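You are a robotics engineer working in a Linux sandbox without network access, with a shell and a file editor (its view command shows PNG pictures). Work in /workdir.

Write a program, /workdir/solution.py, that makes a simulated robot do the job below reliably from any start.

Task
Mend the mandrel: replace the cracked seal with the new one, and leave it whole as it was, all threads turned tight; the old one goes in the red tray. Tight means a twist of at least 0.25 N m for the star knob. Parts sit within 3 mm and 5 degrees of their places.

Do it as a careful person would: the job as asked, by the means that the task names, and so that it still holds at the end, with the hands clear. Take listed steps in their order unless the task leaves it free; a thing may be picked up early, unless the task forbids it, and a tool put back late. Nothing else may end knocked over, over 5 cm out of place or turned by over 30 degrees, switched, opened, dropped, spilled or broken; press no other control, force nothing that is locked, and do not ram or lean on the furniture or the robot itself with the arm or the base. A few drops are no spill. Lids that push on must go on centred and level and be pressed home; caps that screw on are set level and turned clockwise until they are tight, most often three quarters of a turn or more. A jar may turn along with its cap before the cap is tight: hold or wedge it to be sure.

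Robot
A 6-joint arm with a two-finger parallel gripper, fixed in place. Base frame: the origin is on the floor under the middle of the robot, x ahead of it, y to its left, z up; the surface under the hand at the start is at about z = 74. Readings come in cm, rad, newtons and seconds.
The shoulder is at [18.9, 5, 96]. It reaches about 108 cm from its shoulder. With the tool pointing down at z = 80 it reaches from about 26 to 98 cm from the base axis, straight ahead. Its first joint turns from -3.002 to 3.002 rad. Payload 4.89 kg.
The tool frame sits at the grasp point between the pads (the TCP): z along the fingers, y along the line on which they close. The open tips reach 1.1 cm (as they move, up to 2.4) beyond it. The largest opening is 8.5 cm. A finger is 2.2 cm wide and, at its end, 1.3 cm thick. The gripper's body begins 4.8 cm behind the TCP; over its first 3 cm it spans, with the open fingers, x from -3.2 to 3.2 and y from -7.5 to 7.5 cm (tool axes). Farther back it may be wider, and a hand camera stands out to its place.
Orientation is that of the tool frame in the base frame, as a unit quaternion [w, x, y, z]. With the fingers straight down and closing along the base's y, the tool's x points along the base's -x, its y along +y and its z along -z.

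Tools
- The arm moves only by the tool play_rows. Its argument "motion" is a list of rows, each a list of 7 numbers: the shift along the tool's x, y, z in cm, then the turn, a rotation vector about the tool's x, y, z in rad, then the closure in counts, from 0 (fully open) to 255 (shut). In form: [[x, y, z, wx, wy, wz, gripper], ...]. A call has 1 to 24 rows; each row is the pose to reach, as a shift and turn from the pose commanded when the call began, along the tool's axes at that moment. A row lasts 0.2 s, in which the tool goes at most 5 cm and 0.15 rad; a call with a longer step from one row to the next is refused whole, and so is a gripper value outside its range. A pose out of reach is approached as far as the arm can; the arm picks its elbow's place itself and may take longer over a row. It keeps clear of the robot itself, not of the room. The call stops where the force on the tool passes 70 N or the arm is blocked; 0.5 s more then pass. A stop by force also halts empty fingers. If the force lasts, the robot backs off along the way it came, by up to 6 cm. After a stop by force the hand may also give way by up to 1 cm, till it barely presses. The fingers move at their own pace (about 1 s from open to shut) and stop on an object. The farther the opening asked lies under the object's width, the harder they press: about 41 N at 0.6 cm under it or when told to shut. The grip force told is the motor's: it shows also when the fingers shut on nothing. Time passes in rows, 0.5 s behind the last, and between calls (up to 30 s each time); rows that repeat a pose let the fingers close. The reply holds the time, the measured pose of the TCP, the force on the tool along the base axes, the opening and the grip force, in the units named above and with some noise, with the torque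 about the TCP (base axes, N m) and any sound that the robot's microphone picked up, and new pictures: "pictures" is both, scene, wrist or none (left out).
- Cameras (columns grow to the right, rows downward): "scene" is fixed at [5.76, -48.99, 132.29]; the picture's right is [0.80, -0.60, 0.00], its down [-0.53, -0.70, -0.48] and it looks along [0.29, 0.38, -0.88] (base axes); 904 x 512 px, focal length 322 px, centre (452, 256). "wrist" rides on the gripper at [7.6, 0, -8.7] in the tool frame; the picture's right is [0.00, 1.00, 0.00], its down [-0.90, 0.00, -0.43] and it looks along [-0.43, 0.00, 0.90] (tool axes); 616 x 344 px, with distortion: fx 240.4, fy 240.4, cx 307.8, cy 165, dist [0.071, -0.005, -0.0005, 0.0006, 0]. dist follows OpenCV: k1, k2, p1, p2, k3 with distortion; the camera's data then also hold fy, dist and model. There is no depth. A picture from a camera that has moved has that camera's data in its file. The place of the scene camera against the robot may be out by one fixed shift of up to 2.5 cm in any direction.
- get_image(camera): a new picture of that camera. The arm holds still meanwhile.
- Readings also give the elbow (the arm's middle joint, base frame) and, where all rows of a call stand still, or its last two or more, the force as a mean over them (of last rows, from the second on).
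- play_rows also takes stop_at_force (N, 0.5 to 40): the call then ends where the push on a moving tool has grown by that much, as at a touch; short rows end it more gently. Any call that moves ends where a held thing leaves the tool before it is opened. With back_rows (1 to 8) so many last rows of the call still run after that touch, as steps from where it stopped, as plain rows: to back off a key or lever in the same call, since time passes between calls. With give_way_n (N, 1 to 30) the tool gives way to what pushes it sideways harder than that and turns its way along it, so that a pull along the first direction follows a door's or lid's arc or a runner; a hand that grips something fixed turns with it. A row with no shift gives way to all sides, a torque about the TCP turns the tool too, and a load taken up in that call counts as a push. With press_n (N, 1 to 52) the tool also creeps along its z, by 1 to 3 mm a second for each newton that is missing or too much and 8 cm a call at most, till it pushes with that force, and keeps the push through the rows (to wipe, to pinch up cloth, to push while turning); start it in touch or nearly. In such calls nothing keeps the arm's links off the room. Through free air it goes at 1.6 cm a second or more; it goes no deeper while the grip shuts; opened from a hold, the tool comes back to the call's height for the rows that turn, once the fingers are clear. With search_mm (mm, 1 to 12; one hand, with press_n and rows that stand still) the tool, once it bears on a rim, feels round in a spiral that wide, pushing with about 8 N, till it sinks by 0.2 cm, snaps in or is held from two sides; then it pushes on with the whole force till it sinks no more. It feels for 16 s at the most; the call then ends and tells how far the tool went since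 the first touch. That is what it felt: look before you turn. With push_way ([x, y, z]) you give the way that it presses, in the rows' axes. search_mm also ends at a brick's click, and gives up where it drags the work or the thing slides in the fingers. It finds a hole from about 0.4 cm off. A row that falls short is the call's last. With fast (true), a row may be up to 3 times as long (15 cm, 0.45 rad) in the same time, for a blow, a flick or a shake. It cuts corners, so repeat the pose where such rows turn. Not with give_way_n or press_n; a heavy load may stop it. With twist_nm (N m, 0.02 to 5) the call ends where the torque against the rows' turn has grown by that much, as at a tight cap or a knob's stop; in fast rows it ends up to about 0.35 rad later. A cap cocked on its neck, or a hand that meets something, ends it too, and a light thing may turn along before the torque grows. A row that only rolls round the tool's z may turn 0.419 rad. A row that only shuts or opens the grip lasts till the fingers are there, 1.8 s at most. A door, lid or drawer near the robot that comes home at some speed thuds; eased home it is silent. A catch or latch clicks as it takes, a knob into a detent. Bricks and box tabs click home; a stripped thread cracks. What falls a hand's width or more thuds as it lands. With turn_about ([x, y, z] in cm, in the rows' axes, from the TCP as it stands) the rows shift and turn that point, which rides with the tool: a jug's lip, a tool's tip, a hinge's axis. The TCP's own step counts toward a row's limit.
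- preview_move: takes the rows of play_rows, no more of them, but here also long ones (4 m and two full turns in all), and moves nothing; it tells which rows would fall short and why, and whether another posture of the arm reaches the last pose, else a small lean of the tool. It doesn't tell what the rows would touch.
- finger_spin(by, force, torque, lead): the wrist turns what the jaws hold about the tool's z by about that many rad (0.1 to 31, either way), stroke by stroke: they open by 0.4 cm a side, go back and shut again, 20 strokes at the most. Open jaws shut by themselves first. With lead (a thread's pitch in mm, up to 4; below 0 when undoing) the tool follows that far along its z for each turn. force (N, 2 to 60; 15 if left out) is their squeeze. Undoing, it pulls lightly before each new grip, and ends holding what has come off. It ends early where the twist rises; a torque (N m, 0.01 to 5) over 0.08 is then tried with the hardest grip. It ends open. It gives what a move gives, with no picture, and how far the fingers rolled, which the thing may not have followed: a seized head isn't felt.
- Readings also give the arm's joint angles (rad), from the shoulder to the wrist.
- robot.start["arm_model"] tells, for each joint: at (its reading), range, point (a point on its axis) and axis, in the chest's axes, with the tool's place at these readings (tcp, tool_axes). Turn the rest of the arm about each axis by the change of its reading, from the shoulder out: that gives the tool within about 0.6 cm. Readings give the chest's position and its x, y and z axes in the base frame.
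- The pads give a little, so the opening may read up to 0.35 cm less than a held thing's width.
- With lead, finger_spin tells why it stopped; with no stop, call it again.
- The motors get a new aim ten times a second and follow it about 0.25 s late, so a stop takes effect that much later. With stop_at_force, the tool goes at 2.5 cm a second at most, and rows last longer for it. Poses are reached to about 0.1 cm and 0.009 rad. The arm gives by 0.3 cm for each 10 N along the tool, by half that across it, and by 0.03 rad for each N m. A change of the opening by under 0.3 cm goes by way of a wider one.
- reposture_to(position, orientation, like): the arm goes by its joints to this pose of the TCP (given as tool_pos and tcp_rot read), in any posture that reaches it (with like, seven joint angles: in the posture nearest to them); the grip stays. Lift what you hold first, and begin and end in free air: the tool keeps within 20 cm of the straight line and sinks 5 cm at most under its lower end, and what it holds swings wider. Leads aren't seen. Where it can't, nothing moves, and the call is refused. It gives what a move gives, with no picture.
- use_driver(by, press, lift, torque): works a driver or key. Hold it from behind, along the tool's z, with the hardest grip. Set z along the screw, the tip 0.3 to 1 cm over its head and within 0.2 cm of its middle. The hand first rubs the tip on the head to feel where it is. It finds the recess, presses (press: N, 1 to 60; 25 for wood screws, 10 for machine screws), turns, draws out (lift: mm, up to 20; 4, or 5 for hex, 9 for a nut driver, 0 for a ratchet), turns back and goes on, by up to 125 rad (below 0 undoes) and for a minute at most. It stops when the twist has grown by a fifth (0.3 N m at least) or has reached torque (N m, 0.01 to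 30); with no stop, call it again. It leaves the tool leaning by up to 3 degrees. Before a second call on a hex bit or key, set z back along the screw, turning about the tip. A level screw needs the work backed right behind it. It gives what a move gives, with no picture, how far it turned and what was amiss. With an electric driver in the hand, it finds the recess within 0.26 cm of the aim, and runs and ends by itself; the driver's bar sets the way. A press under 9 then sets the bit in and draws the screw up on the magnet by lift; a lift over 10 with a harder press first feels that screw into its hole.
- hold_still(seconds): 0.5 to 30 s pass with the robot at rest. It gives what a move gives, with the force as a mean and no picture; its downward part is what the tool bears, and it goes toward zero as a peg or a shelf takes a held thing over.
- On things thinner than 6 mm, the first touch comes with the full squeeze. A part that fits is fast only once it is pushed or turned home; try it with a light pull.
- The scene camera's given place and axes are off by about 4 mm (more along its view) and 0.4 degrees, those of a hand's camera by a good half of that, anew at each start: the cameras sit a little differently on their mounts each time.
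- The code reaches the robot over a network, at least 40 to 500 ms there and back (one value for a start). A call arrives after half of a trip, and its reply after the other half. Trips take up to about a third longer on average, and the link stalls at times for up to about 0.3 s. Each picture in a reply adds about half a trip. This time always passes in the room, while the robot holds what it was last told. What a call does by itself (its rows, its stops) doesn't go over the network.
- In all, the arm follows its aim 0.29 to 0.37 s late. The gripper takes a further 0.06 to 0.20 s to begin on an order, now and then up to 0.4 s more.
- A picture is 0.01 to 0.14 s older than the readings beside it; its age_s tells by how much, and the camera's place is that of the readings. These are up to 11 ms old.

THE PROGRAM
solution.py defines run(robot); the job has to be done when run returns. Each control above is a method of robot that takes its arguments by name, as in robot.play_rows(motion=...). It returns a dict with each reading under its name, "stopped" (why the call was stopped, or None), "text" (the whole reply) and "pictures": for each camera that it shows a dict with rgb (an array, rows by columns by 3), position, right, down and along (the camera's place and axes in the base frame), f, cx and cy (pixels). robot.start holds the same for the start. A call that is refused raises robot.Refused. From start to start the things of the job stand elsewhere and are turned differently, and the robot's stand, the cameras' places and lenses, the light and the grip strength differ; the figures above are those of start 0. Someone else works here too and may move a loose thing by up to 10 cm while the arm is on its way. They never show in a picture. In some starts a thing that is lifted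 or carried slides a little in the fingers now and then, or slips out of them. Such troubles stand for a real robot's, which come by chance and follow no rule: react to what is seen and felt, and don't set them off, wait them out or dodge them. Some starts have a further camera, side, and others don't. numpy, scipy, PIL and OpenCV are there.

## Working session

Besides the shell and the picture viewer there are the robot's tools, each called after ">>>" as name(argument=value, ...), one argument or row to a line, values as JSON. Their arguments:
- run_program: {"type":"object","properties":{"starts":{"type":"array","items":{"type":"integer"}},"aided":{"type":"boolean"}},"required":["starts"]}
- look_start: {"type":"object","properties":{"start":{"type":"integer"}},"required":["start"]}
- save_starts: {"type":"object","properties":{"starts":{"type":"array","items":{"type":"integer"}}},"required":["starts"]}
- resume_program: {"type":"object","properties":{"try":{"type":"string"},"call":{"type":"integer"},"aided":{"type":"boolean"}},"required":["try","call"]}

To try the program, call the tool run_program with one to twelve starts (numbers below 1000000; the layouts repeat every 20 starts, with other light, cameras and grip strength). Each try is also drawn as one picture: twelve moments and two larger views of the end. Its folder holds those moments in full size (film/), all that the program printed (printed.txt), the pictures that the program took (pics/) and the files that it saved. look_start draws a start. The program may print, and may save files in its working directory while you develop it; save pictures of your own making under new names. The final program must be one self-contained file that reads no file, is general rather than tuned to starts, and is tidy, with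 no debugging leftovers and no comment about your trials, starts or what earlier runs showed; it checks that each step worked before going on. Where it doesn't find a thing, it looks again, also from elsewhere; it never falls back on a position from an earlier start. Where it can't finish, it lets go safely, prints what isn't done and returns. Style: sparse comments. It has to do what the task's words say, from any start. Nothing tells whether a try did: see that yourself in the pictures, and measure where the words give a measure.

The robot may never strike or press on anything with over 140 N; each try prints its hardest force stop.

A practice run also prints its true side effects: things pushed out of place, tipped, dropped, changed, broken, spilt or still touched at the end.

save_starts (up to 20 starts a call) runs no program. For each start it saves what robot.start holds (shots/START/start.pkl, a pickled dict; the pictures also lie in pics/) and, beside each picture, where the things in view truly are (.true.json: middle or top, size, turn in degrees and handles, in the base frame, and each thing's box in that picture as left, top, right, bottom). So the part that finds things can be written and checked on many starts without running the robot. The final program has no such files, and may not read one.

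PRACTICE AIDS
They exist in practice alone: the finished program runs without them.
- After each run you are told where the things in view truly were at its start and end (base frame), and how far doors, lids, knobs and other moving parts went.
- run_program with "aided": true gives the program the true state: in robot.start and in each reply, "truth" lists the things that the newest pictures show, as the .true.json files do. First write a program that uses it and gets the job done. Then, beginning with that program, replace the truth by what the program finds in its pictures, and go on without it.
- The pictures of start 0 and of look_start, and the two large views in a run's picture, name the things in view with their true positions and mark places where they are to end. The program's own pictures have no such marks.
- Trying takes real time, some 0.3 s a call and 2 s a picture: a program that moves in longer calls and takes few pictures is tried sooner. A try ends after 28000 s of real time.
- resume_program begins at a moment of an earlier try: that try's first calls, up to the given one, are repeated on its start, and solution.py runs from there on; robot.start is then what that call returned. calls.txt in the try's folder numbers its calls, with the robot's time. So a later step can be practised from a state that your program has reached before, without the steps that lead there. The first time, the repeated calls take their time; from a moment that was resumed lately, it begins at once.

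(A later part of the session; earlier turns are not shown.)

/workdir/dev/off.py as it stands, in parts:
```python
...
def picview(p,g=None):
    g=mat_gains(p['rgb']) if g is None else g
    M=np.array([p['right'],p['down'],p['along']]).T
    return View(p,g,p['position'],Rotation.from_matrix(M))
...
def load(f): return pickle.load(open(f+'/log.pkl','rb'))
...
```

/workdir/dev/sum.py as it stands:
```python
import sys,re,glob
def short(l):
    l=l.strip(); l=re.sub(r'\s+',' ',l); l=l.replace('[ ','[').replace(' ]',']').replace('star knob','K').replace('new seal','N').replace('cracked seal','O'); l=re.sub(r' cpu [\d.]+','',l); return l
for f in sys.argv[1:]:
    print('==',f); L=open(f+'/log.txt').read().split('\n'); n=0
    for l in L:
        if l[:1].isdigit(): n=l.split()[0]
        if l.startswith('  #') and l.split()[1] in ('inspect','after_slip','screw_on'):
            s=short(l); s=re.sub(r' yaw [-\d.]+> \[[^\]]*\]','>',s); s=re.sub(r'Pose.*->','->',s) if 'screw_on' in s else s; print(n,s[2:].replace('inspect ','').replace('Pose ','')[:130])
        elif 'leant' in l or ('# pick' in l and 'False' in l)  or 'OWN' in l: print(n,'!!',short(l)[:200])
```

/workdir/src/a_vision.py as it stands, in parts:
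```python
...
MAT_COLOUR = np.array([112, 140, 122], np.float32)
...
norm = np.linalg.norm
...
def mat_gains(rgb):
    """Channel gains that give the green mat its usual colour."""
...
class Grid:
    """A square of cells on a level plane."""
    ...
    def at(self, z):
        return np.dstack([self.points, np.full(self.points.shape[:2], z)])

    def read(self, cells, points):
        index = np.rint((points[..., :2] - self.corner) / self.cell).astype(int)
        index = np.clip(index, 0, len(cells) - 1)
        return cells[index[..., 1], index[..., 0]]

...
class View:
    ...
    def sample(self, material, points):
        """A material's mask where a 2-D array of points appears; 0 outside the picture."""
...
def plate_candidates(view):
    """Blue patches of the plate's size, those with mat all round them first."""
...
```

>>> run_program(
  starts=[56,59,62,64,65,66,68,69,72,74,75,77],
  aided=true,
)

```text
start 56: the program ran to its end; ended at 974 s after 397 calls; force stops 0; side effects: none; picture: runs/016_start56/film.png
truly, at the start (base frame, cm): new seal middle [51.7, -50.8, 74.9], turned 173.0 degrees; star knob middle [40.0, -51.0, 80.9], turned -180.0 degrees; cracked seal middle [40.0, -51.0, 78.3], turned -180.0 degrees; red tray top [17.6, -55.8, 74.4], turned 141.0 degrees
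truly, at the end (base frame, cm): new seal middle [40.1, -51.0, 78.3], turned 40.0 degrees; star knob middle [40.0, -51.0, 80.9], turned 144.0 degrees; cracked seal middle [17.5, -56.0, 75.3], turned -13.0 degrees; red tray top [17.6, -55.8, 74.4], turned 141.0 degrees; tray middle [17.6, -55.8, 75.7], turned 141.0 degrees; ball valve lever middle [5.6, -86.5, 78.8], turned to 0.0 degrees (shut 90.0, open 0.0); ball valve middle [7.0, -86.0, 76.2], turned -160.0 degrees; brass coupling middle [-6.0, -84.0, 75.4], turned 150.0 degrees
truly, parts that move: ball valve lever turns from 90 (shut) to 0 (open) degrees: 0 at the start, 0 to 0 on the way, 0 at the end
The star knob slipped out of the fingers; looking for it.
The cracked seal slipped out of the fingers; looking for it.
The new seal slipped out of the fingers; looking for it.
The star knob slipped out of the fingers; looking for it.

start 59: the program ran to its end; ended at 928 s after 348 calls; force stops 0; side effects: none; picture: runs/016_start59/film.png
truly, at the start (base frame, cm): new seal middle [46.6, -54.3, 74.9], turned -145.0 degrees; star knob middle [35.0, -51.0, 80.9], turned -180.0 degrees; cracked seal middle [35.0, -51.0, 78.3], turned -180.0 degrees; red tray top [12.6, -52.7, 74.4], turned 152.0 degrees; tray middle [12.6, -52.7, 75.7], turned 152.0 degrees; ball valve lever middle [0.6, -86.5, 78.8], turned to 0.0 degrees (shut 90.0, open 0.0)
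truly, at the end (base frame, cm): new seal middle [35.0, -51.0, 78.3], turned -146.0 degrees; star knob middle [35.0, -51.0, 80.9], turned 129.0 degrees; cracked seal middle [12.5, -52.8, 75.3], turned 152.0 degrees; red tray top [12.6, -52.7, 74.4], turned 151.0 degrees; tray middle [12.6, -52.7, 75.7], turned 151.0 degrees; ball valve lever middle [0.6, -86.5, 78.8], turned to 0.0 degrees (shut 90.0, open 0.0); ball valve middle [2.0, -86.0, 76.2], turned -160.0 degrees; brass coupling middle [-11.0, -84.0, 75.4], turned 150.0 degrees
truly, parts that move: ball valve lever turns from 90 (shut) to 0 (open) degrees: 0 at the start, 0 to 0 on the way, 0 at the end
The star knob slipped out of the fingers; looking for it.

start 62: the program ran to its end; ended at 833 s after 342 calls; force stops 0; side effects: none; picture: runs/016_start62/film.png
truly, at the start (base frame, cm): new seal middle [48.6, -56.4, 74.9], turned 89.0 degrees; star knob middle [45.0, -46.0, 80.9], turned 180.0 degrees; cracked seal middle [45.0, -46.0, 78.3], turned 180.0 degrees; red tray top [27.5, -42.0, 74.4], turned 156.0 degrees
truly, at the end (base frame, cm): new seal middle [45.0, -46.0, 78.3], turned -1.0 degrees; star knob middle [45.0, -46.0, 80.9], turned 179.0 degrees; cracked seal middle [28.7, -41.0, 75.3], turned -33.0 degrees; red tray top [27.5, -42.0, 74.4], turned 156.0 degrees; tray middle [27.5, -42.0, 75.7], turned 156.0 degrees; ball valve lever middle [10.6, -81.5, 78.8], turned to 0.0 degrees (shut 90.0, open 0.0)
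truly, parts that move: ball valve lever turns from 90 (shut) to 0 (open) degrees: 0 at the start, 0 to 0 on the way, 0 at the end
The star knob slipped out of the fingers; looking for it.
The cracked seal slipped out of the fingers; looking for it.
The new seal slipped out of the fingers; looking for it.
The star knob slipped out of the fingers; looking for it.

start 64: the program ran to its end; ended at 1184 s after 479 calls; force stops 0; side effects: none; picture: runs/016_start64/film.png
truly, at the start (base frame, cm): new seal middle [59.1, -49.7, 74.9], turned 83.0 degrees; star knob middle [45.0, -51.0, 80.9], turned -180.0 degrees; cracked seal middle [45.0, -51.0, 78.3], turned -180.0 degrees; red tray top [26.8, -45.5, 74.4], turned 148.0 degrees; tray middle [26.8, -45.5, 75.7], turned 148.0 degrees
truly, at the end (base frame, cm): new seal middle [45.1, -51.0, 78.3], turned 52.0 degrees; star knob middle [45.0, -51.0, 80.9], turned -139.0 degrees; cracked seal middle [27.0, -45.3, 75.3], turned 75.0 degrees; red tray top [26.6, -45.4, 74.4], turned 147.0 degrees; tray middle [26.6, -45.4, 75.7], turned 147.0 degrees
truly, parts that move: ball valve lever turns from 90 (shut) to 0 (open) degrees: 0 at the start, 0 to 0 on the way, 0 at the end
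The star knob slipped out of the fingers; looking for it.
The cracked seal slipped out of the fingers; looking for it.
The star knob slipped out of the fingers; looking for it.

start 65: the program ran to its end; ended at 1240 s after 454 calls; force stops 0; side effects: none; picture: runs/016_start65/film.png
truly, at the start (base frame, cm): new seal middle [63.2, -54.0, 74.9], turned 85.0 degrees; star knob middle [50.0, -51.0, 80.9], turned 180.0 degrees; cracked seal middle [50.0, -51.0, 78.3], turned 180.0 degrees; red tray top [32.1, -41.5, 74.4], turned -164.0 degrees; tray middle [32.1, -41.5, 75.7], turned -164.0 degrees
truly, at the end (base frame, cm): new seal middle [50.0, -51.0, 78.3], turned 81.0 degrees; star knob middle [50.0, -51.0, 80.9], turned 85.0 degrees; cracked seal middle [32.0, -41.2, 75.3], turned 76.0 degrees; red tray top [32.0, -41.2, 74.4], turned -163.0 degrees; tray middle [32.0, -41.2, 75.7], turned -163.0 degrees
truly, parts that move: ball valve lever turns from 90 (shut) to 0 (open) degrees: 0 at the start, 0 to 0 on the way, 0 at the end
The star knob slipped out of the fingers; looking for it.
The cracked seal slipped out of the fingers; looking for it.
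The new seal slipped out of the fingers; looking for it.
The star knob slipped out of the fingers; looking for it.

start 66: the program ran to its end; ended at 1069 s after 481 calls; force stops 0; side effects: none; picture: runs/016_start66/film.png
truly, at the start (base frame, cm): new seal middle [71.9, -64.9, 74.9], turned -151.0 degrees; star knob middle [50.0, -51.0, 80.9], turned -180.0 degrees; cracked seal middle [50.0, -51.0, 78.3], turned -180.0 degrees
truly, at the end (base frame, cm): new seal middle [50.0, -51.0, 78.3], turned 153.0 degrees; star knob middle [50.0, -51.0, 80.9], turned -34.0 degrees; cracked seal middle [31.1, -64.7, 75.3], turned -61.0 degrees; red tray top [30.9, -64.7, 74.4], turned -157.0 degrees; tray middle [30.9, -64.7, 75.7], turned -157.0 degrees; ball valve middle [17.0, -86.0, 76.2], turned -160.0 degrees; brass coupling middle [4.0, -84.0, 75.4], turned 150.0 degrees
truly, parts that move: ball valve lever turns from 90 (shut) to 0 (open) degrees: 0 at the start, 0 to 0 on the way, 0 at the end
The star knob slipped out of the fingers; looking for it.
The cracked seal slipped out of the fingers; looking for it.
The new seal slipped out of the fingers; looking for it.
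The star knob slipped out of the fingers; looking for it.

start 68: the program ran to its end; ended at 1283 s after 470 calls; force stops 0; side effects: none; picture: runs/016_start68/film.png
truly, at the start (base frame, cm): new seal middle [61.4, -49.7, 74.9], turned 6.0 degrees; star knob middle [50.0, -51.0, 80.9], turned -180.0 degrees; cracked seal middle [50.0, -51.0, 78.3], turned -180.0 degrees; red tray top [34.6, -49.5, 74.4], turned 176.0 degrees; tray middle [34.6, -49.5, 75.7], turned 176.0 degrees
truly, at the end (base frame, cm): new seal middle [50.0, -50.9, 78.3], turned -67.0 degrees; star knob middle [50.0, -51.0, 80.9], turned 81.0 degrees; cracked seal middle [34.3, -49.6, 75.3], turned 173.0 degrees; red tray top [34.5, -49.5, 74.4], turned 176.0 degrees; tray middle [34.5, -49.5, 75.7], turned 176.0 degrees; ball valve lever middle [15.6, -86.5, 78.8], turned to 0.0 degrees (shut 90.0, open 0.0); ball valve middle [17.0, -86.0, 76.2], turned -160.0 degrees
truly, parts that move: ball valve lever turns from 90 (shut) to 0 (open) degrees: 0 at the start, 0 to 0 on the way, 0 at the end
The star knob slipped out of the fingers; looking for it.
The cracked seal slipped out of the fingers; looking for it.
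The star knob slipped out of the fingers; looking for it.

start 69: the program ran to its end; ended at 1080 s after 417 calls; force stops 0; side effects: none; picture: runs/016_start69/film.png
truly, at the start (base frame, cm): new seal middle [53.9, -57.4, 74.9], turned -86.0 degrees; star knob middle [35.0, -51.0, 80.9], turned -180.0 degrees; cracked seal middle [35.0, -51.0, 78.3], turned -180.0 degrees; red tray top [17.7, -54.7, 74.4], turned -162.0 degrees; tray middle [17.7, -54.7, 75.7], turned -162.0 degrees; ball valve lever middle [0.6, -86.5, 78.8], turned to 0.0 degrees (shut 90.0, open 0.0); ball valve middle [2.0, -86.0, 76.2], turned -160.0 degrees; brass coupling middle [-11.0, -84.0, 75.4], turned 150.0 degrees
truly, at the end (base frame, cm): new seal middle [35.0, -51.0, 78.3], turned -82.0 degrees; star knob middle [35.0, -51.0, 80.9], turned -140.0 degrees; cracked seal middle [18.0, -54.5, 75.3], turned 7.0 degrees; red tray top [17.7, -54.7, 74.4], turned -162.0 degrees; tray middle [17.7, -54.7, 75.7], turned -162.0 degrees; ball valve lever middle [0.6, -86.5, 78.8], turned to 0.0 degrees (shut 90.0, open 0.0); ball valve middle [2.0, -86.0, 76.2], turned -160.0 degrees
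truly, parts that move: ball valve lever turns from 90 (shut) to 0 (open) degrees: 0 at the start, 0 to 0 on the way, 0 at the end
The star knob slipped out of the fingers; looking for it.
The cracked seal slipped out of the fingers; looking for it.
The new seal slipped out of the fingers; looking for it.
The star knob slipped out of the fingers; looking for it.

start 72: the program ran to its end; ended at 833 s after 349 calls; force stops 0; side effects: none; picture: runs/016_start72/film.png
truly, at the start (base frame, cm): new seal middle [38.3, -46.3, 74.9], turned -38.0 degrees; star knob middle [30.0, -56.0, 80.9], turned -180.0 degrees; cracked seal middle [30.0, -56.0, 78.3], turned -180.0 degrees; red tray top [6.6, -62.9, 74.4], turned -164.0 degrees; tray middle [6.6, -62.9, 75.7], turned -164.0 degrees
truly, at the end (base frame, cm): new seal middle [30.0, -56.0, 78.3], turned -39.0 degrees; star knob middle [30.0, -56.0, 80.9], turned 27.0 degrees; cracked seal middle [7.8, -63.4, 75.3], turned 61.0 degrees; red tray top [6.6, -62.9, 74.4], turned -164.0 degrees; tray middle [6.6, -62.9, 75.7], turned -164.0 degrees; ball valve lever middle [-4.4, -91.5, 78.8], turned to 0.0 degrees (shut 90.0, open 0.0); ball valve middle [-3.0, -91.0, 76.2], turned -160.0 degrees; brass coupling middle [-16.0, -89.0, 75.4], turned 150.0 degrees
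truly, parts that move: ball valve lever turns from 90 (shut) to 0 (open) degrees: 0 at the start, 0 to 0 on the way, 0 at the end
The cracked seal slipped out of the fingers; looking for it.
The new seal slipped out of the fingers; looking for it.
The star knob slipped out of the fingers; looking for it.

start 74: the program ran to its end; ended at 1154 s after 415 calls; force stops 0; side effects: none; picture: runs/016_start74/film.png
truly, at the start (base frame, cm): new seal middle [74.1, -55.4, 74.9], turned -154.0 degrees; star knob middle [50.0, -61.0, 80.9], turned -180.0 degrees; cracked seal middle [50.0, -61.0, 78.3], turned -180.0 degrees; red tray top [30.0, -65.9, 74.4], turned -168.0 degrees; tray middle [30.0, -65.9, 75.7], turned -168.0 degrees
truly, at the end (base frame, cm): new seal middle [50.0, -61.0, 78.3], turned -148.0 degrees; star knob middle [50.0, -61.0, 80.9], turned 100.0 degrees; cracked seal middle [30.2, -66.0, 75.3], turned 74.0 degrees; red tray top [30.0, -65.9, 74.4], turned -168.0 degrees; tray middle [30.0, -65.9, 75.7], turned -168.0 degrees; ball valve lever middle [15.6, -96.5, 78.8], turned to 0.0 degrees (shut 90.0, open 0.0); ball valve middle [17.0, -96.0, 76.2], turned -160.0 degrees; brass coupling middle [4.0, -94.0, 75.4], turned 150.0 degrees; leaflet middle [64.6, -93.4, 87.3], turned -174.0 degrees
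truly, parts that move: ball valve lever turns from 90 (shut) to 0 (open) degrees: 0 at the start, 0 to 0 on the way, 0 at the end
The star knob slipped out of the fingers; looking for it.
The cracked seal slipped out of the fingers; looking for it.
The new seal slipped out of the fingers; looking for it.
The new seal slipped out of the fingers; looking for it.
The star knob slipped out of the fingers; looking for it.

start 75: the program ran to its end; ended at 1080 s after 376 calls; force stops 0; side effects: none; picture: runs/016_start75/film.png
truly, at the start (base frame, cm): new seal middle [68.9, -37.8, 74.9], turned -142.0 degrees; star knob middle [50.0, -46.0, 80.9], turned 180.0 degrees; cracked seal middle [50.0, -46.0, 78.3], turned 180.0 degrees; red tray top [32.5, -56.9, 74.4], turned 176.0 degrees
truly, at the end (base frame, cm): new seal middle [50.0, -46.0, 78.3], turned -146.0 degrees; star knob middle [50.0, -46.0, 80.9], turned 164.0 degrees; cracked seal middle [31.9, -57.0, 75.3], turned -163.0 degrees; red tray top [32.1, -57.0, 74.4], turned 178.0 degrees; tray middle [32.1, -57.0, 75.7], turned 178.0 degrees; ball valve middle [17.0, -81.0, 76.2], turned -160.0 degrees; brass coupling middle [4.0, -79.0, 75.4], turned 150.0 degrees
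truly, parts that move: ball valve lever turns from 90 (shut) to 0 (open) degrees: 0 at the start, 0 to 0 on the way, 0 at the end
The cracked seal slipped out of the fingers; looking for it.
The new seal slipped out of the fingers; looking for it.
The star knob slipped out of the fingers; looking for it.

start 77: the program ran to its end; ended at 938 s after 364 calls; force stops 0; side effects: none; picture: runs/016_start77/film.png
truly, at the start (base frame, cm): new seal middle [55.9, -42.1, 74.9], turned 31.0 degrees; star knob middle [40.0, -46.0, 80.9], turned -180.0 degrees; cracked seal middle [40.0, -46.0, 78.3], turned -180.0 degrees; red tray top [24.6, -38.8, 74.4], turned 174.0 degrees; tray middle [24.6, -38.8, 75.7], turned 174.0 degrees
truly, at the end (base frame, cm): new seal middle [40.0, -46.0, 78.3], turned 31.0 degrees; star knob middle [40.0, -46.0, 80.9], turned -91.0 degrees; cracked seal middle [24.7, -38.7, 75.3], turned 112.0 degrees; red tray top [24.6, -38.8, 74.4], turned 174.0 degrees; tray middle [24.6, -38.8, 75.7], turned 174.0 degrees
truly, parts that move: ball valve lever turns from 90 (shut) to 0 (open) degrees: 0 at the start, 0 to 0 on the way, 0 at the end
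The star knob slipped out of the fingers; looking for it.
The cracked seal slipped out of the fingers; looking for it.
The star knob slipped out of the fingers; looking for it.
```

```bash
cd /workdir; for f in runs/016*; do python3 dev/sum.py $f | grep "==\|None\|!! #\|leant\|screw_on\|tilt [1-9]" | grep -v "after_slip\|OWN DROP" | awk '!(/^[0-9]+ [NO] / && /-> \[[^]]*\] tilt 0 / && /tilt 180>/)' | sed 's/ spin [-0-9]*//; s/ misfit.*//; s/> 0\.[0-9]* ->/> ->/; s/ yaw [-0-9.]*//; s/!! # !!/!!/' | cut -c1-110; done; grep -h "leant\|out of reach" runs/016*/log.txt | cut -c1-150
```

```text
== runs/016_start56
93 K <[49.5, -42.9, 76.1] tilt 92> -> [49.45 -43.06 76.42] tilt 97 match 0.75
151 O <[39.8, -51.0, 79.2] tilt 19> -> [39.73 -50.95 79.02] tilt 22 match 0.94
379 screw_on -> 13
== runs/016_start59
195 K <[28.7, -62.4, 75.7] tilt 180> -> [28.69 -62.47 75.75] tilt 180 match 0.80
220 K <[21.6, -66.3, 76.3] tilt 88> -> [21.59 -66.27 76.44] tilt 83 match 0.75
330 screw_on -> 13
== runs/016_start62
161 N <[42.1, -56.9, 75.5] tilt 164> -> [42.07 -56.93 75.85] tilt 23 match 0.90
186 N <[32.9, -56.5, 75.2] tilt 173> -> [33.01 -56.4 74.9] tilt 0 match 0.94
324 screw_on -> 13
== runs/016_start64
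95 K <[40.3, -62.0, 76.1] tilt 92> -> [40.3 -61.97 76.31] tilt 93 match 0.74
141 !! OWN TRAY SHIFT [-8.28 1.76]
154 O <[37.3, -51.0, 76.1] tilt 145> -> [37.25 -51.05 76.27] tilt 37 match 0.94
183 O <[23.6, -59.2, 75.4] tilt 175> -> [23.55 -59.24 74.9] tilt 0 match 0.92
229 !! OWN OFFSET [0.32 0.81]
247 N <[45.0, -51.1, 79.0] tilt 12> -> [44.95 -51.16 79.13] tilt 16 match 0.94
325 K <[27.3, -58.0, 75.7] tilt 180> -> [27.27 -57.91 75.75] tilt 180 match 0.81
350 K <[17.9, -56.6, 76.3] tilt 88> -> [17.9 -56.54 76.26] tilt 89 match 0.75
384 !! OWN OFFSET [0.38 0.62]
461 screw_on -> 13
== runs/016_start65
99 K <[61.0, -69.9, 75.7] tilt 180> -> [60.97 -70.01 75.75] tilt 180 match 0.74
127 K <[41.2, -63.0, 76.3] tilt 88> -> [41.11 -62.99 76.39] tilt 95 match 0.77
171 !! OWN TRAY SHIFT [-7.85 2.86]
184 O <[32.9, -52.0, 76.6] tilt 90> -> [32.91 -51.88 76.58] tilt 89 match 0.96
331 !! OWN OFFSET [1. 0.09]
436 screw_on -> 13
== runs/016_start66
211 !! # pick N <[76.8, -64.7, 74.9] tilt 0> Pose [67.4 -63.03 74.9] tilt 0 match 0.92
323 K <[66.4, -50.3, 75.7] tilt 180> -> [66.48 -50.36 75.75] tilt 180 match 0.78
349 K <[68.7, -43.0, 76.3] tilt 88> -> [68.66 -43.18 76.42] tilt 96 match 0.76
463 screw_on -> 13
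== runs/016_start68
97 K <[55.7, -65.6, 76.1] tilt 92> -> None
104 K <[55.7, -65.6, 76.1] tilt 92> -> [55.65 -65.61 76.39] tilt 95 match 0.76
148 !! OWN TRAY SHIFT [0.98 -5.02]
207 !! OWN OFFSET [0.79 0.67]
225 N <[50.0, -51.1, 79.0] tilt 12> -> [50.06 -51.03 79.05] tilt 16 match 0.96
302 K <[41.1, -66.1, 76.1] tilt 92> -> None
309 K <[41.1, -66.1, 76.1] tilt 92> -> [40.94 -66.13 76.49] tilt 100 match 0.75
343 !! OWN OFFSET [0.46 0.61]
452 screw_on -> 13
== runs/016_start69
93 K <[44.1, -39.5, 76.1] tilt 92> -> [44.16 -39.53 76.33] tilt 94 match 0.75
139 !! OWN TRAY SHIFT [-6.3 -3.29]
152 O <[26.1, -51.6, 76.6] tilt 90> -> [26.16 -51.57 77.2] tilt 87 match 0.88
194 !! # pick O <[39.7, -68.5, 74.9] tilt 180> Pose [41.45 -62.65 74.9] tilt 0 match 0.93
399 screw_on -> 13
== runs/016_start72
114 !! OWN TRAY SHIFT [3.42 3.11]
167 !! # pick N <[42.3, -41.6, 74.9] tilt 0> Pose [38.29 -46.34 74.9] tilt 0 match 0.88
331 screw_on -> 13
== runs/016_start74
125 O <[42.6, -62.8, 76.2] tilt 141> -> [42.59 -62.78 76.4] tilt 42 match 0.92
236 !! OWN OFFSET [-0.78 0.61]
290 !! OWN OFFSET [-0.73 -0.74]
397 screw_on -> 13
== runs/016_start75
118 !! OWN TRAY SHIFT [-4.05 -4.44]
131 O <[42.7, -60.7, 76.6] tilt 90> -> [42.65 -60.7 76.63] tilt 88 match 0.88
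228 !! OWN OFFSET [-0.04 -0.62]
358 screw_on -> 13
== runs/016_start77
140 !! OWN TRAY SHIFT [7.14 0.15]
234 !! # pick K <[20.1, -49.7, 75.7] tilt 0> Pose [26.57 -51.78 75.75] tilt 0 match 0.88
346 screw_on -> 13
```

View /workdir/runs/016_start66/film.png

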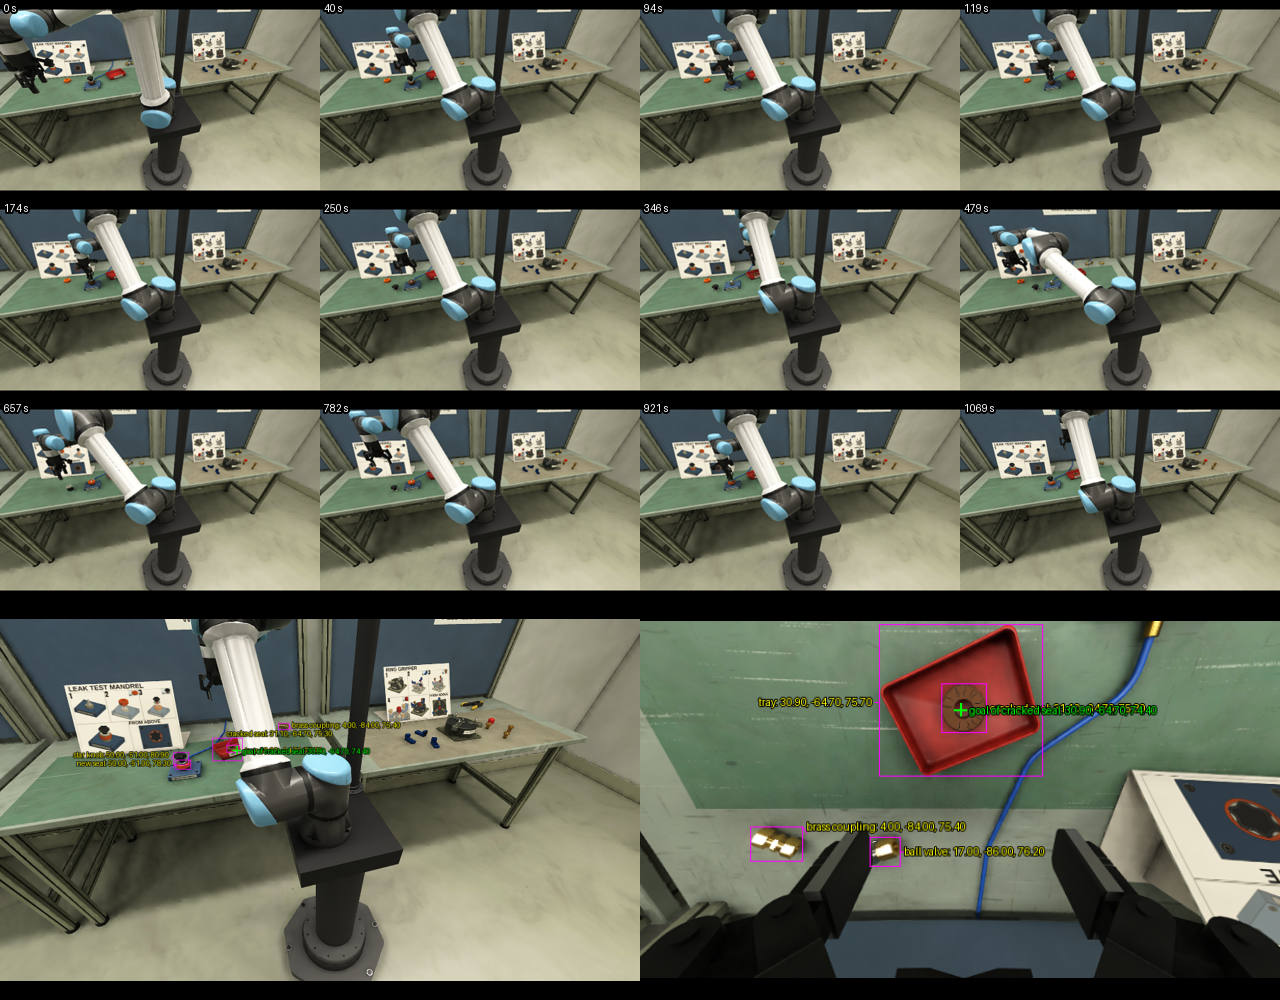

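```bash
cd /workdir && awk '/^[0-9]/{n=$1} n>=211&&n<=275' runs/016_start66/log.txt | grep -v "fall short" | sed 's/ Mz [-0-9.]*//; s/ F \[[^]]*\]//' | cut -c1-150 | head -32;  awk '/^[0-9]/{n=$1} n>=211&&n<=275' runs/016_start66/log.txt | grep -c "fall short"
```

```text
211 pick.release.move t 458.7 p [67.48, -62.52, 82.89] yaw 90 lean -0 w 6.74
  # pick new seal <[76.8, -64.7, 74.9] tilt 0 yaw -160.0> Pose [ 67.4  -63.03  74.9 ] tilt 0 spin 0 match 0.92 misfit 0.16 -> False cpu 1.1
213 overviews.look.travel t 461.6 p [67.31, -63.04, 95.77] yaw 90 lean -0 w 8.51
218 inspect.look.travel t 466.4 p [72.03, -60.19, 87.02] yaw 5 lean -0 w 8.51
222 inspect.look.travel t 470.5 p [72.73, -60.94, 87.05] yaw 94 lean -0 w 8.51
223 inspect.look.travel t 473.9 p [73.47, -61.66, 87.15] yaw 175 lean -0 w 8.51
228 inspect.look.travel t 478.5 p [71.97, -60.38, 87.05] yaw 90 lean -0 w 8.51
  # fit_pose new seal <[76.8, -64.7, 74.9] tilt 0 yaw -160.0> [ 76.59 -64.29  76.5 ] [ 49.97 -51.01] -> Pose [ 76.97 -64.87  74.58] tilt 0 spin 1 matc
  # inspect new seal <[76.8, -64.7, 74.9] tilt 0 yaw -160.0> [ 76.53 -64.19] 0.72 -> Pose [ 76.97 -64.87  74.9 ] tilt 0 spin 1 match 0.86 misfit 0.44 
248 bring.pick.travel t 486.5 p [76.64, -64.54, 82.82] yaw 105 lean -12 w 6.51
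  # hover new seal <[76.8, -64.7, 74.9] tilt 0 yaw -160.0> Pose [ 77.1  -64.51  74.9 ] tilt 0 spin 1 match 0.94 misfit 0.09 moved [0.13 0.36 0.  ]
249 bring.pick.move t 487.7 p [76.86, -64.22, 82.78] yaw 105 lean -12 w 6.51
250 pick.feel_to.move t 492.7 p [77.1, -64.3, 76.64] yaw 105 lean -12 w 6.51
251 pick.fingers.roll t 494.9 p [77.03, -64.13, 76.75] yaw 105 lean -12 w 5.17
252 pick.feel_to.move t 496.3 p [76.97, -64.14, 78.12] yaw 105 lean -12 w 5.17
  # pick new seal <[77.1, -64.6, 76.3] tilt 0 yaw -158.0> Pose [ 76.97 -64.87  74.9 ] tilt 0 spin 1 match 0.86 misfit 0.44 -> True cpu 1.1
253 bring.stand_aside.travel t 498.5 p [77.17, -63.97, 79.07] yaw 90 lean -12 w 5.17
  # free_spots [ 77.05 -64.09  79.15] -> [[ 61.47 -59.01], [ 55.97 -62.76], [ 70.97 -50.76], [ 67.47 -57.51]] cpu 0.3
256 bring.stand_aside.travel t 503.9 p [61.45, -59.11, 78.06] yaw 57 lean -12 w 5.17
257 lower.feel_to.move t 506.6 p [61.36, -59.04, 76.75] yaw 57 lean -12 w 5.17 stopped in row 10: the force on the tool changed by as much as was aske
258 release.fingers.roll t 508.0 p [61.36, -59.04, 76.75] yaw 57 lean -12 w 6.75
259 release.feel_to.move t 509.3 p [61.5, -59.08, 78.11] yaw 57 lean -12 w 6.75
260 lower.release.move t 510.7 p [61.61, -59.08, 83.46] yaw 57 lean -12 w 6.75
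261 bring.stand_aside.travel t 512.5 p [61.36, -58.92, 83.23] yaw 57 lean -0 w 6.75
  # stand_aside new seal <[61.2, -59.4, 74.9] tilt 0 yaw 154.0> -> None cpu 1.6
263 overviews.look.travel t 515.6 p [61.45, -59.19, 96.1] yaw 90 lean -0 w 8.54
265 inspect.look.travel t 520.1 p [61.26, -58.92, 86.95] yaw 5 lean -0 w 8.54
267 inspect.look.travel t 524.2 p [61.2, -59.22, 86.98] yaw 94 lean -0 w 8.54
268 inspect.look.travel t 527.5 p [61.18, -59.2, 87.0] yaw 175 lean -0 w 8.54
270 inspect.look.travel t 531.9 p [61.22, -58.96, 87.06] yaw 90 lean -0 w 8.54
  # fit_pose new seal <[61.2, -59.4, 74.9] tilt 0 yaw 154.0> [ 61.29 -59.15  76.5 ] [ 49.97 -51.01] -> Pose [ 61.27 -59.4   74.69] tilt 0 spin 0 match
  # inspect new seal <[61.2, -59.4, 74.9] tilt 0 yaw 154.0> [ 61.23 -59.02] 0.72 -> Pose [ 61.27 -59.4   74.9 ] tilt 0 spin 0 match 0.93 misfit 0.13 c
26
```

>>> save_starts(
  starts=[100,101,102,103,104,105,106,107,108,109,110,111,112,113,114,115,116,117,118,119],
)

```text
shots/100: start.pkl, pics/000_scene.true.json, pics/000_wrist.true.json
shots/101: start.pkl, pics/000_scene.true.json, pics/000_wrist.true.json
shots/102: start.pkl, pics/000_scene.true.json, pics/000_wrist.true.json
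shots/103: start.pkl, pics/000_scene.true.json, pics/000_wrist.true.json
shots/104: start.pkl, pics/000_scene.true.json, pics/000_wrist.true.json
shots/105: start.pkl, pics/000_scene.true.json, pics/000_wrist.true.json
shots/106: start.pkl, pics/000_scene.true.json, pics/000_wrist.true.json
shots/107: start.pkl, pics/000_scene.true.json, pics/000_wrist.true.json
shots/108: start.pkl, pics/000_scene.true.json, pics/000_wrist.true.json
shots/109: start.pkl, pics/000_scene.true.json, pics/000_wrist.true.json
shots/110: start.pkl, pics/000_scene.true.json, pics/000_wrist.true.json
shots/111: start.pkl, pics/000_scene.true.json, pics/000_wrist.true.json
shots/112: start.pkl, pics/000_scene.true.json, pics/000_wrist.true.json
shots/113: start.pkl, pics/000_scene.true.json, pics/000_wrist.true.json
shots/114: start.pkl, pics/000_scene.true.json, pics/000_wrist.true.json
shots/115: start.pkl, pics/000_scene.true.json, pics/000_wrist.true.json
shots/116: start.pkl, pics/000_scene.true.json, pics/000_wrist.true.json
shots/117: start.pkl, pics/000_scene.true.json, pics/000_wrist.true.json
shots/118: start.pkl, pics/000_scene.true.json, pics/000_wrist.true.json
shots/119: start.pkl, pics/000_scene.true.json, pics/000_wrist.true.json
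```

>>> save_starts(
  starts=[120,121,122,123,124,125,126,127,128,129,130,131,132,133,134,135,136,137,138,139],
)

```text
shots/120: start.pkl, pics/000_scene.true.json, pics/000_wrist.true.json
shots/121: start.pkl, pics/000_scene.true.json, pics/000_wrist.true.json
shots/122: start.pkl, pics/000_scene.true.json, pics/000_wrist.true.json
shots/123: start.pkl, pics/000_scene.true.json, pics/000_wrist.true.json
shots/124: start.pkl, pics/000_scene.true.json, pics/000_wrist.true.json
shots/125: start.pkl, pics/000_scene.true.json, pics/000_wrist.true.json
shots/126: start.pkl, pics/000_scene.true.json, pics/000_wrist.true.json
shots/127: start.pkl, pics/000_scene.true.json, pics/000_wrist.true.json
shots/128: start.pkl, pics/000_scene.true.json, pics/000_wrist.true.json
shots/129: start.pkl, pics/000_scene.true.json, pics/000_wrist.true.json
shots/130: start.pkl, pics/000_scene.true.json, pics/000_wrist.true.json
shots/131: start.pkl, pics/000_scene.true.json, pics/000_wrist.true.json
shots/132: start.pkl, pics/000_scene.true.json, pics/000_wrist.true.json
shots/133: start.pkl, pics/000_scene.true.json, pics/000_wrist.true.json
shots/134: start.pkl, pics/000_scene.true.json, pics/000_wrist.true.json
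shots/135: start.pkl, pics/000_scene.true.json, pics/000_wrist.true.json
shots/136: start.pkl, pics/000_scene.true.json, pics/000_wrist.true.json
shots/137: start.pkl, pics/000_scene.true.json, pics/000_wrist.true.json
shots/138: start.pkl, pics/000_scene.true.json, pics/000_wrist.true.json
shots/139: start.pkl, pics/000_scene.true.json, pics/000_wrist.true.json
```

>>> save_starts(
  starts=[140,141,142,143,144,145,146,147,148,149,150,151,152,153,154,155,156,157,158,159],
)

```text
shots/140: start.pkl, pics/000_scene.true.json, pics/000_wrist.true.json
shots/141: start.pkl, pics/000_scene.true.json, pics/000_wrist.true.json
shots/142: start.pkl, pics/000_scene.true.json, pics/000_wrist.true.json
shots/143: start.pkl, pics/000_scene.true.json, pics/000_wrist.true.json
shots/144: start.pkl, pics/000_scene.true.json, pics/000_wrist.true.json
shots/145: start.pkl, pics/000_scene.true.json, pics/000_wrist.true.json
shots/146: start.pkl, pics/000_scene.true.json, pics/000_wrist.true.json
shots/147: start.pkl, pics/000_scene.true.json, pics/000_wrist.true.json
shots/148: start.pkl, pics/000_scene.true.json, pics/000_wrist.true.json
shots/149: start.pkl, pics/000_scene.true.json, pics/000_wrist.true.json
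shots/150: start.pkl, pics/000_scene.true.json, pics/000_wrist.true.json
shots/151: start.pkl, pics/000_scene.true.json, pics/000_wrist.true.json
shots/152: start.pkl, pics/000_scene.true.json, pics/000_wrist.true.json
shots/153: start.pkl, pics/000_scene.true.json, pics/000_wrist.true.json
shots/154: start.pkl, pics/000_scene.true.json, pics/000_wrist.true.json
shots/155: start.pkl, pics/000_scene.true.json, pics/000_wrist.true.json
shots/156: start.pkl, pics/000_scene.true.json, pics/000_wrist.true.json
shots/157: start.pkl, pics/000_scene.true.json, pics/000_wrist.true.json
shots/158: start.pkl, pics/000_scene.true.json, pics/000_wrist.true.json
shots/159: start.pkl, pics/000_scene.true.json, pics/000_wrist.true.json
```

```bash
cd /workdir && cat > dev/t7.py <<'E'
exec(open('dev/off.py').read())
K={s:[x for x in json.load(open(f'shots/{s}/pics/000_scene.true.json'))['things'] if x['name']=='star knob'][0]['centre'][:2] for s in range(20)}
G=[];bad=[];ims=[]; cols={p:[] for p in ('new seal','cracked seal')}
for s in [*range(20),*range(100,160)]:
    r=pickle.load(open(f'shots/{s}/start.pkl','rb')); k=np.array(K[s%20]); found=[]
    for c in ('wrist','scene'):
        v=picview(r['pictures'][c]); found+=[(round(float(a),2),c,round(float(norm(b-k)),1)) for a,b in plate_candidates(v)]
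    found.sort(key=lambda e:-e[0]); G.append(MAT_COLOUR/mat_gains(r['pictures']['wrist']['rgb']))
    if not found or found[0][2]>5 or len(found)>2: print(s,found,list(r['pictures']))
    T={x['name']:x for x in json.load(open(f'shots/{s}/pics/000_wrist.true.json'))['things']}; v=picview(r['pictures']['wrist'])
    if 'new seal' in T:
        c=np.array(T['new seal']['centre']); g=Grid(c,5,0.2); a=[v.sample(m,g.at(75.5)).sum()*0.04 for m in ('orange','brown','red')]
        cols['new seal'].append([s,*a])
G=np.array(G); print('mat',G.min(0),G.max(0),'r/g',(G[:,0]/G[:,1]).min(),(G[:,0]/G[:,1]).max(),'b/g',(G[:,2]/G[:,1]).min(),(G[:,2]/G[:,1]).max())
A=np.array(cols['new seal']); print(len(A)); print(A[np.argsort(A[:,1]/(A[:,1:].sum(1)+1e-3))][:8])
E
python3 dev/t7.py
```

```text
0 [(0.98, 'wrist', 0.6), (0.95, 'scene', 2.0), (0.32, 'scene', 21.8), (0.25, 'wrist', 26.2)] ['scene', 'wrist']
1 [(0.96, 'wrist', 0.5), (0.83, 'scene', 2.2), (0.22, 'scene', 35.0)] ['scene', 'wrist']
2 [(0.8, 'scene', 2.9), (0.6, 'wrist', 1.5), (0.48, 'scene', 106.9)] ['scene', 'wrist']
3 [(0.87, 'wrist', 0.3), (0.87, 'scene', 1.2), (0.35, 'scene', 30.7)] ['scene', 'wrist']
4 [(0.95, 'scene', 1.9), (0.72, 'wrist', 1.0), (0.31, 'scene', 64.4), (0.28, 'scene', 118.7)] ['scene', 'wrist']
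6 [(0.94, 'scene', 2.1), (0.68, 'wrist', 0.6), (0.36, 'scene', 31.3)] ['scene', 'wrist']
7 [(0.92, 'wrist', 0.3), (0.83, 'scene', 3.3), (0.38, 'wrist', 27.1), (0.23, 'wrist', 41.7)] ['scene', 'wrist']
8 [(0.73, 'wrist', 0.2), (0.69, 'scene', 1.7), (0.21, 'wrist', 35.9)] ['scene', 'wrist']
10 [(0.78, 'scene', 2.2), (0.67, 'wrist', 0.2), (0.51, 'scene', 15.0), (0.22, 'wrist', 26.2)] ['scene', 'wrist']
11 [(0.8, 'scene', 3.0), (0.71, 'wrist', 0.4), (0.42, 'scene', 16.6)] ['scene', 'wrist']
12 [(0.84, 'wrist', 0.8), (0.76, 'scene', 1.9), (0.38, 'wrist', 27.3)] ['scene', 'wrist']
13 [(0.81, 'scene', 1.6), (0.58, 'wrist', 0.6), (0.36, 'scene', 30.8), (0.21, 'wrist', 32.7)] ['scene', 'wrist']
14 [(0.92, 'scene', 2.4), (0.61, 'wrist', 3.8), (0.35, 'scene', 31.6), (0.3, 'wrist', 30.9)] ['scene', 'wrist']
15 [(0.93, 'scene', 1.5), (0.74, 'wrist', 0.9), (0.48, 'scene', 104.4)] ['scene', 'wrist']
16 [(0.86, 'wrist', 0.7), (0.84, 'scene', 2.2), (0.25, 'scene', 98.5), (0.22, 'wrist', 22.2)] ['scene', 'wrist']
17 [(0.81, 'scene', 2.0), (0.43, 'wrist', 1.0), (0.41, 'wrist', 24.7), (0.23, 'wrist', 43.1)] ['scene', 'wrist']
18 [(0.96, 'scene', 2.4), (0.81, 'wrist', 0.4), (0.36, 'scene', 30.2)] ['scene', 'wrist']
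19 [(0.96, 'scene', 2.1), (0.91, 'wrist', 0.5), (0.26, 'wrist', 41.6)] ['scene', 'wrist']
100 [(0.98, 'scene', 1.4), (0.83, 'wrist', 0.1), (0.3, 'scene', 93.2), (0.27, 'wrist', 21.3), (0.23, 'scene', 54.5)] ['scene', 'wrist']
102 [(0.8, 'scene', 2.0), (0.79, 'wrist', 0.5), (0.37, 'wrist', 44.4)] ['scene', 'wrist']
104 [(0.95, 'scene', 1.5), (0.76, 'wrist', 0.6), (0.32, 'scene', 32.8)] ['scene', 'wrist']
105 [(0.94, 'scene', 1.3), (0.74, 'wrist', 0.8), (0.32, 'scene', 132.6)] ['scene', 'wrist']
106 [(0.84, 'wrist', 1.1), (0.7, 'scene', 2.1), (0.36, 'wrist', 30.8)] ['scene', 'wrist']
107 [(0.84, 'scene', 4.8), (0.8, 'wrist', 0.5), (0.44, 'scene', 25.2)] ['scene', 'wrist']
108 [(0.79, 'scene', 1.9), (0.68, 'wrist', 0.5), (0.4, 'scene', 110.9), (0.38, 'scene', 57.5), (0.37, 'wrist', 33.5)] ['scene', 'wrist']
111 [(0.96, 'scene', 2.0), (0.67, 'wrist', 4.0), (0.33, 'scene', 43.5)] ['scene', 'wrist']
113 [(0.81, 'scene', 1.8), (0.56, 'scene', 151.6), (0.53, 'wrist', 1.2), (0.32, 'scene', 99.0), (0.28, 'wrist', 47.1)] ['scene', 'wrist']
114 [(0.83, 'scene', 1.9), (0.61, 'wrist', 0.9), (0.33, 'scene', 31.2)] ['scene', 'wrist']
120 [(0.94, 'wrist', 0.2), (0.93, 'scene', 1.2), (0.35, 'scene', 61.9), (0.25, 'wrist', 24.6)] ['scene', 'wrist']
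121 [(0.75, 'scene', 1.5), (0.71, 'wrist', 1.9), (0.35, 'scene', 34.3)] ['scene', 'wrist']
122 [(0.79, 'wrist', 0.3), (0.79, 'scene', 2.1), (0.31, 'wrist', 27.4)] ['scene', 'wrist']
125 [(0.78, 'scene', 2.0), (0.72, 'wrist', 1.2), (0.24, 'scene', 42.1)] ['scene', 'wrist']
129 [(0.89, 'scene', 2.1), (0.65, 'wrist', 1.2), (0.34, 'scene', 41.0), (0.3, 'wrist', 40.8), (0.29, 'scene', 35.2)] ['scene', 'wrist']
130 [(0.98, 'scene', 2.6), (0.78, 'wrist', 0.6), (0.36, 'scene', 26.3), (0.3, 'wrist', 27.4)] ['scene', 'wrist']
132 [(0.91, 'scene', 2.1), (0.86, 'wrist', 0.7), (0.29, 'scene', 24.1)] ['scene', 'wrist']
133 [(0.82, 'scene', 1.4), (0.57, 'wrist', 1.4), (0.33, 'wrist', 31.7), (0.25, 'wrist', 47.3), (0.21, 'scene', 95.0)] ['scene', 'wrist']
134 [(0.92, 'wrist', 0.2), (0.85, 'scene', 2.0), (0.42, 'wrist', 27.3), (0.33, 'scene', 29.3), (0.23, 'wrist', 38.1)] ['scene', 'wrist']
136 [(0.85, 'scene', 1.2), (0.79, 'wrist', 1.0), (0.32, 'wrist', 24.4), (0.21, 'scene', 20.0)] ['scene', 'wrist']
137 [(0.81, 'scene', 1.2), (0.69, 'wrist', 0.5), (0.27, 'wrist', 29.2)] ['scene', 'wrist']
139 [(0.91, 'scene', 2.3), (0.32, 'wrist', 4.4), (0.23, 'scene', 58.3)] ['scene', 'wrist']
140 [(0.87, 'scene', 1.2), (0.33, 'wrist', 39.5), (0.33, 'scene', 108.0)] ['scene', 'wrist']
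141 [(0.97, 'scene', 1.4), (0.91, 'wrist', 0.9), (0.24, 'scene', 94.3)] ['scene', 'wrist']
142 [(0.7, 'wrist', 0.3), (0.66, 'scene', 0.5), (0.22, 'wrist', 34.2)] ['scene', 'wrist']
144 [(0.78, 'scene', 2.6), (0.69, 'wrist', 0.5), (0.34, 'scene', 29.0), (0.3, 'wrist', 42.3)] ['scene', 'wrist']
146 [(0.93, 'wrist', 0.6), (0.91, 'scene', 2.3), (0.33, 'scene', 35.1)] ['scene', 'wrist']
148 [(0.55, 'scene', 2.0), (0.54, 'scene', 18.7), (0.45, 'wrist', 3.7)] ['scene', 'wrist']
150 [(0.61, 'wrist', 0.8), (0.61, 'scene', 1.9), (0.38, 'wrist', 24.2)] ['scene', 'wrist']
152 [(0.92, 'scene', 1.8), (0.49, 'wrist', 2.4), (0.23, 'wrist', 40.0)] ['scene', 'wrist']
153 [(0.82, 'scene', 1.9), (0.63, 'wrist', 1.2), (0.3, 'wrist', 33.4), (0.3, 'scene', 31.4)] ['scene', 'wrist']
154 [(0.98, 'scene', 0.5), (0.68, 'wrist', 1.6), (0.34, 'scene', 29.0), (0.33, 'wrist', 30.8)] ['scene', 'wrist']
157 [(0.8, 'scene', 2.2), (0.54, 'wrist', 1.3), (0.25, 'wrist', 26.0)] ['scene', 'wrist']
159 [(0.95, 'scene', 1.6), (0.44, 'wrist', 1.2), (0.36, 'scene', 108.1), (0.3, 'scene', 62.6)] ['scene', 'wrist']
mat [73. 99. 78.] [156. 183. 150.] r/g 0.71304345 0.88819873 b/g 0.7111111 0.89032257
80
[[  9.     0.     0.     0.  ]
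 [ 18.     0.     1.48   0.  ]
 [101.     0.     0.     0.  ]
 [114.     0.     0.     0.  ]
 [116.     0.     0.     0.  ]
 [139.     0.     0.     0.  ]
 [154.     0.     0.     0.  ]
 [110.     7.04   5.58   0.  ]]
```

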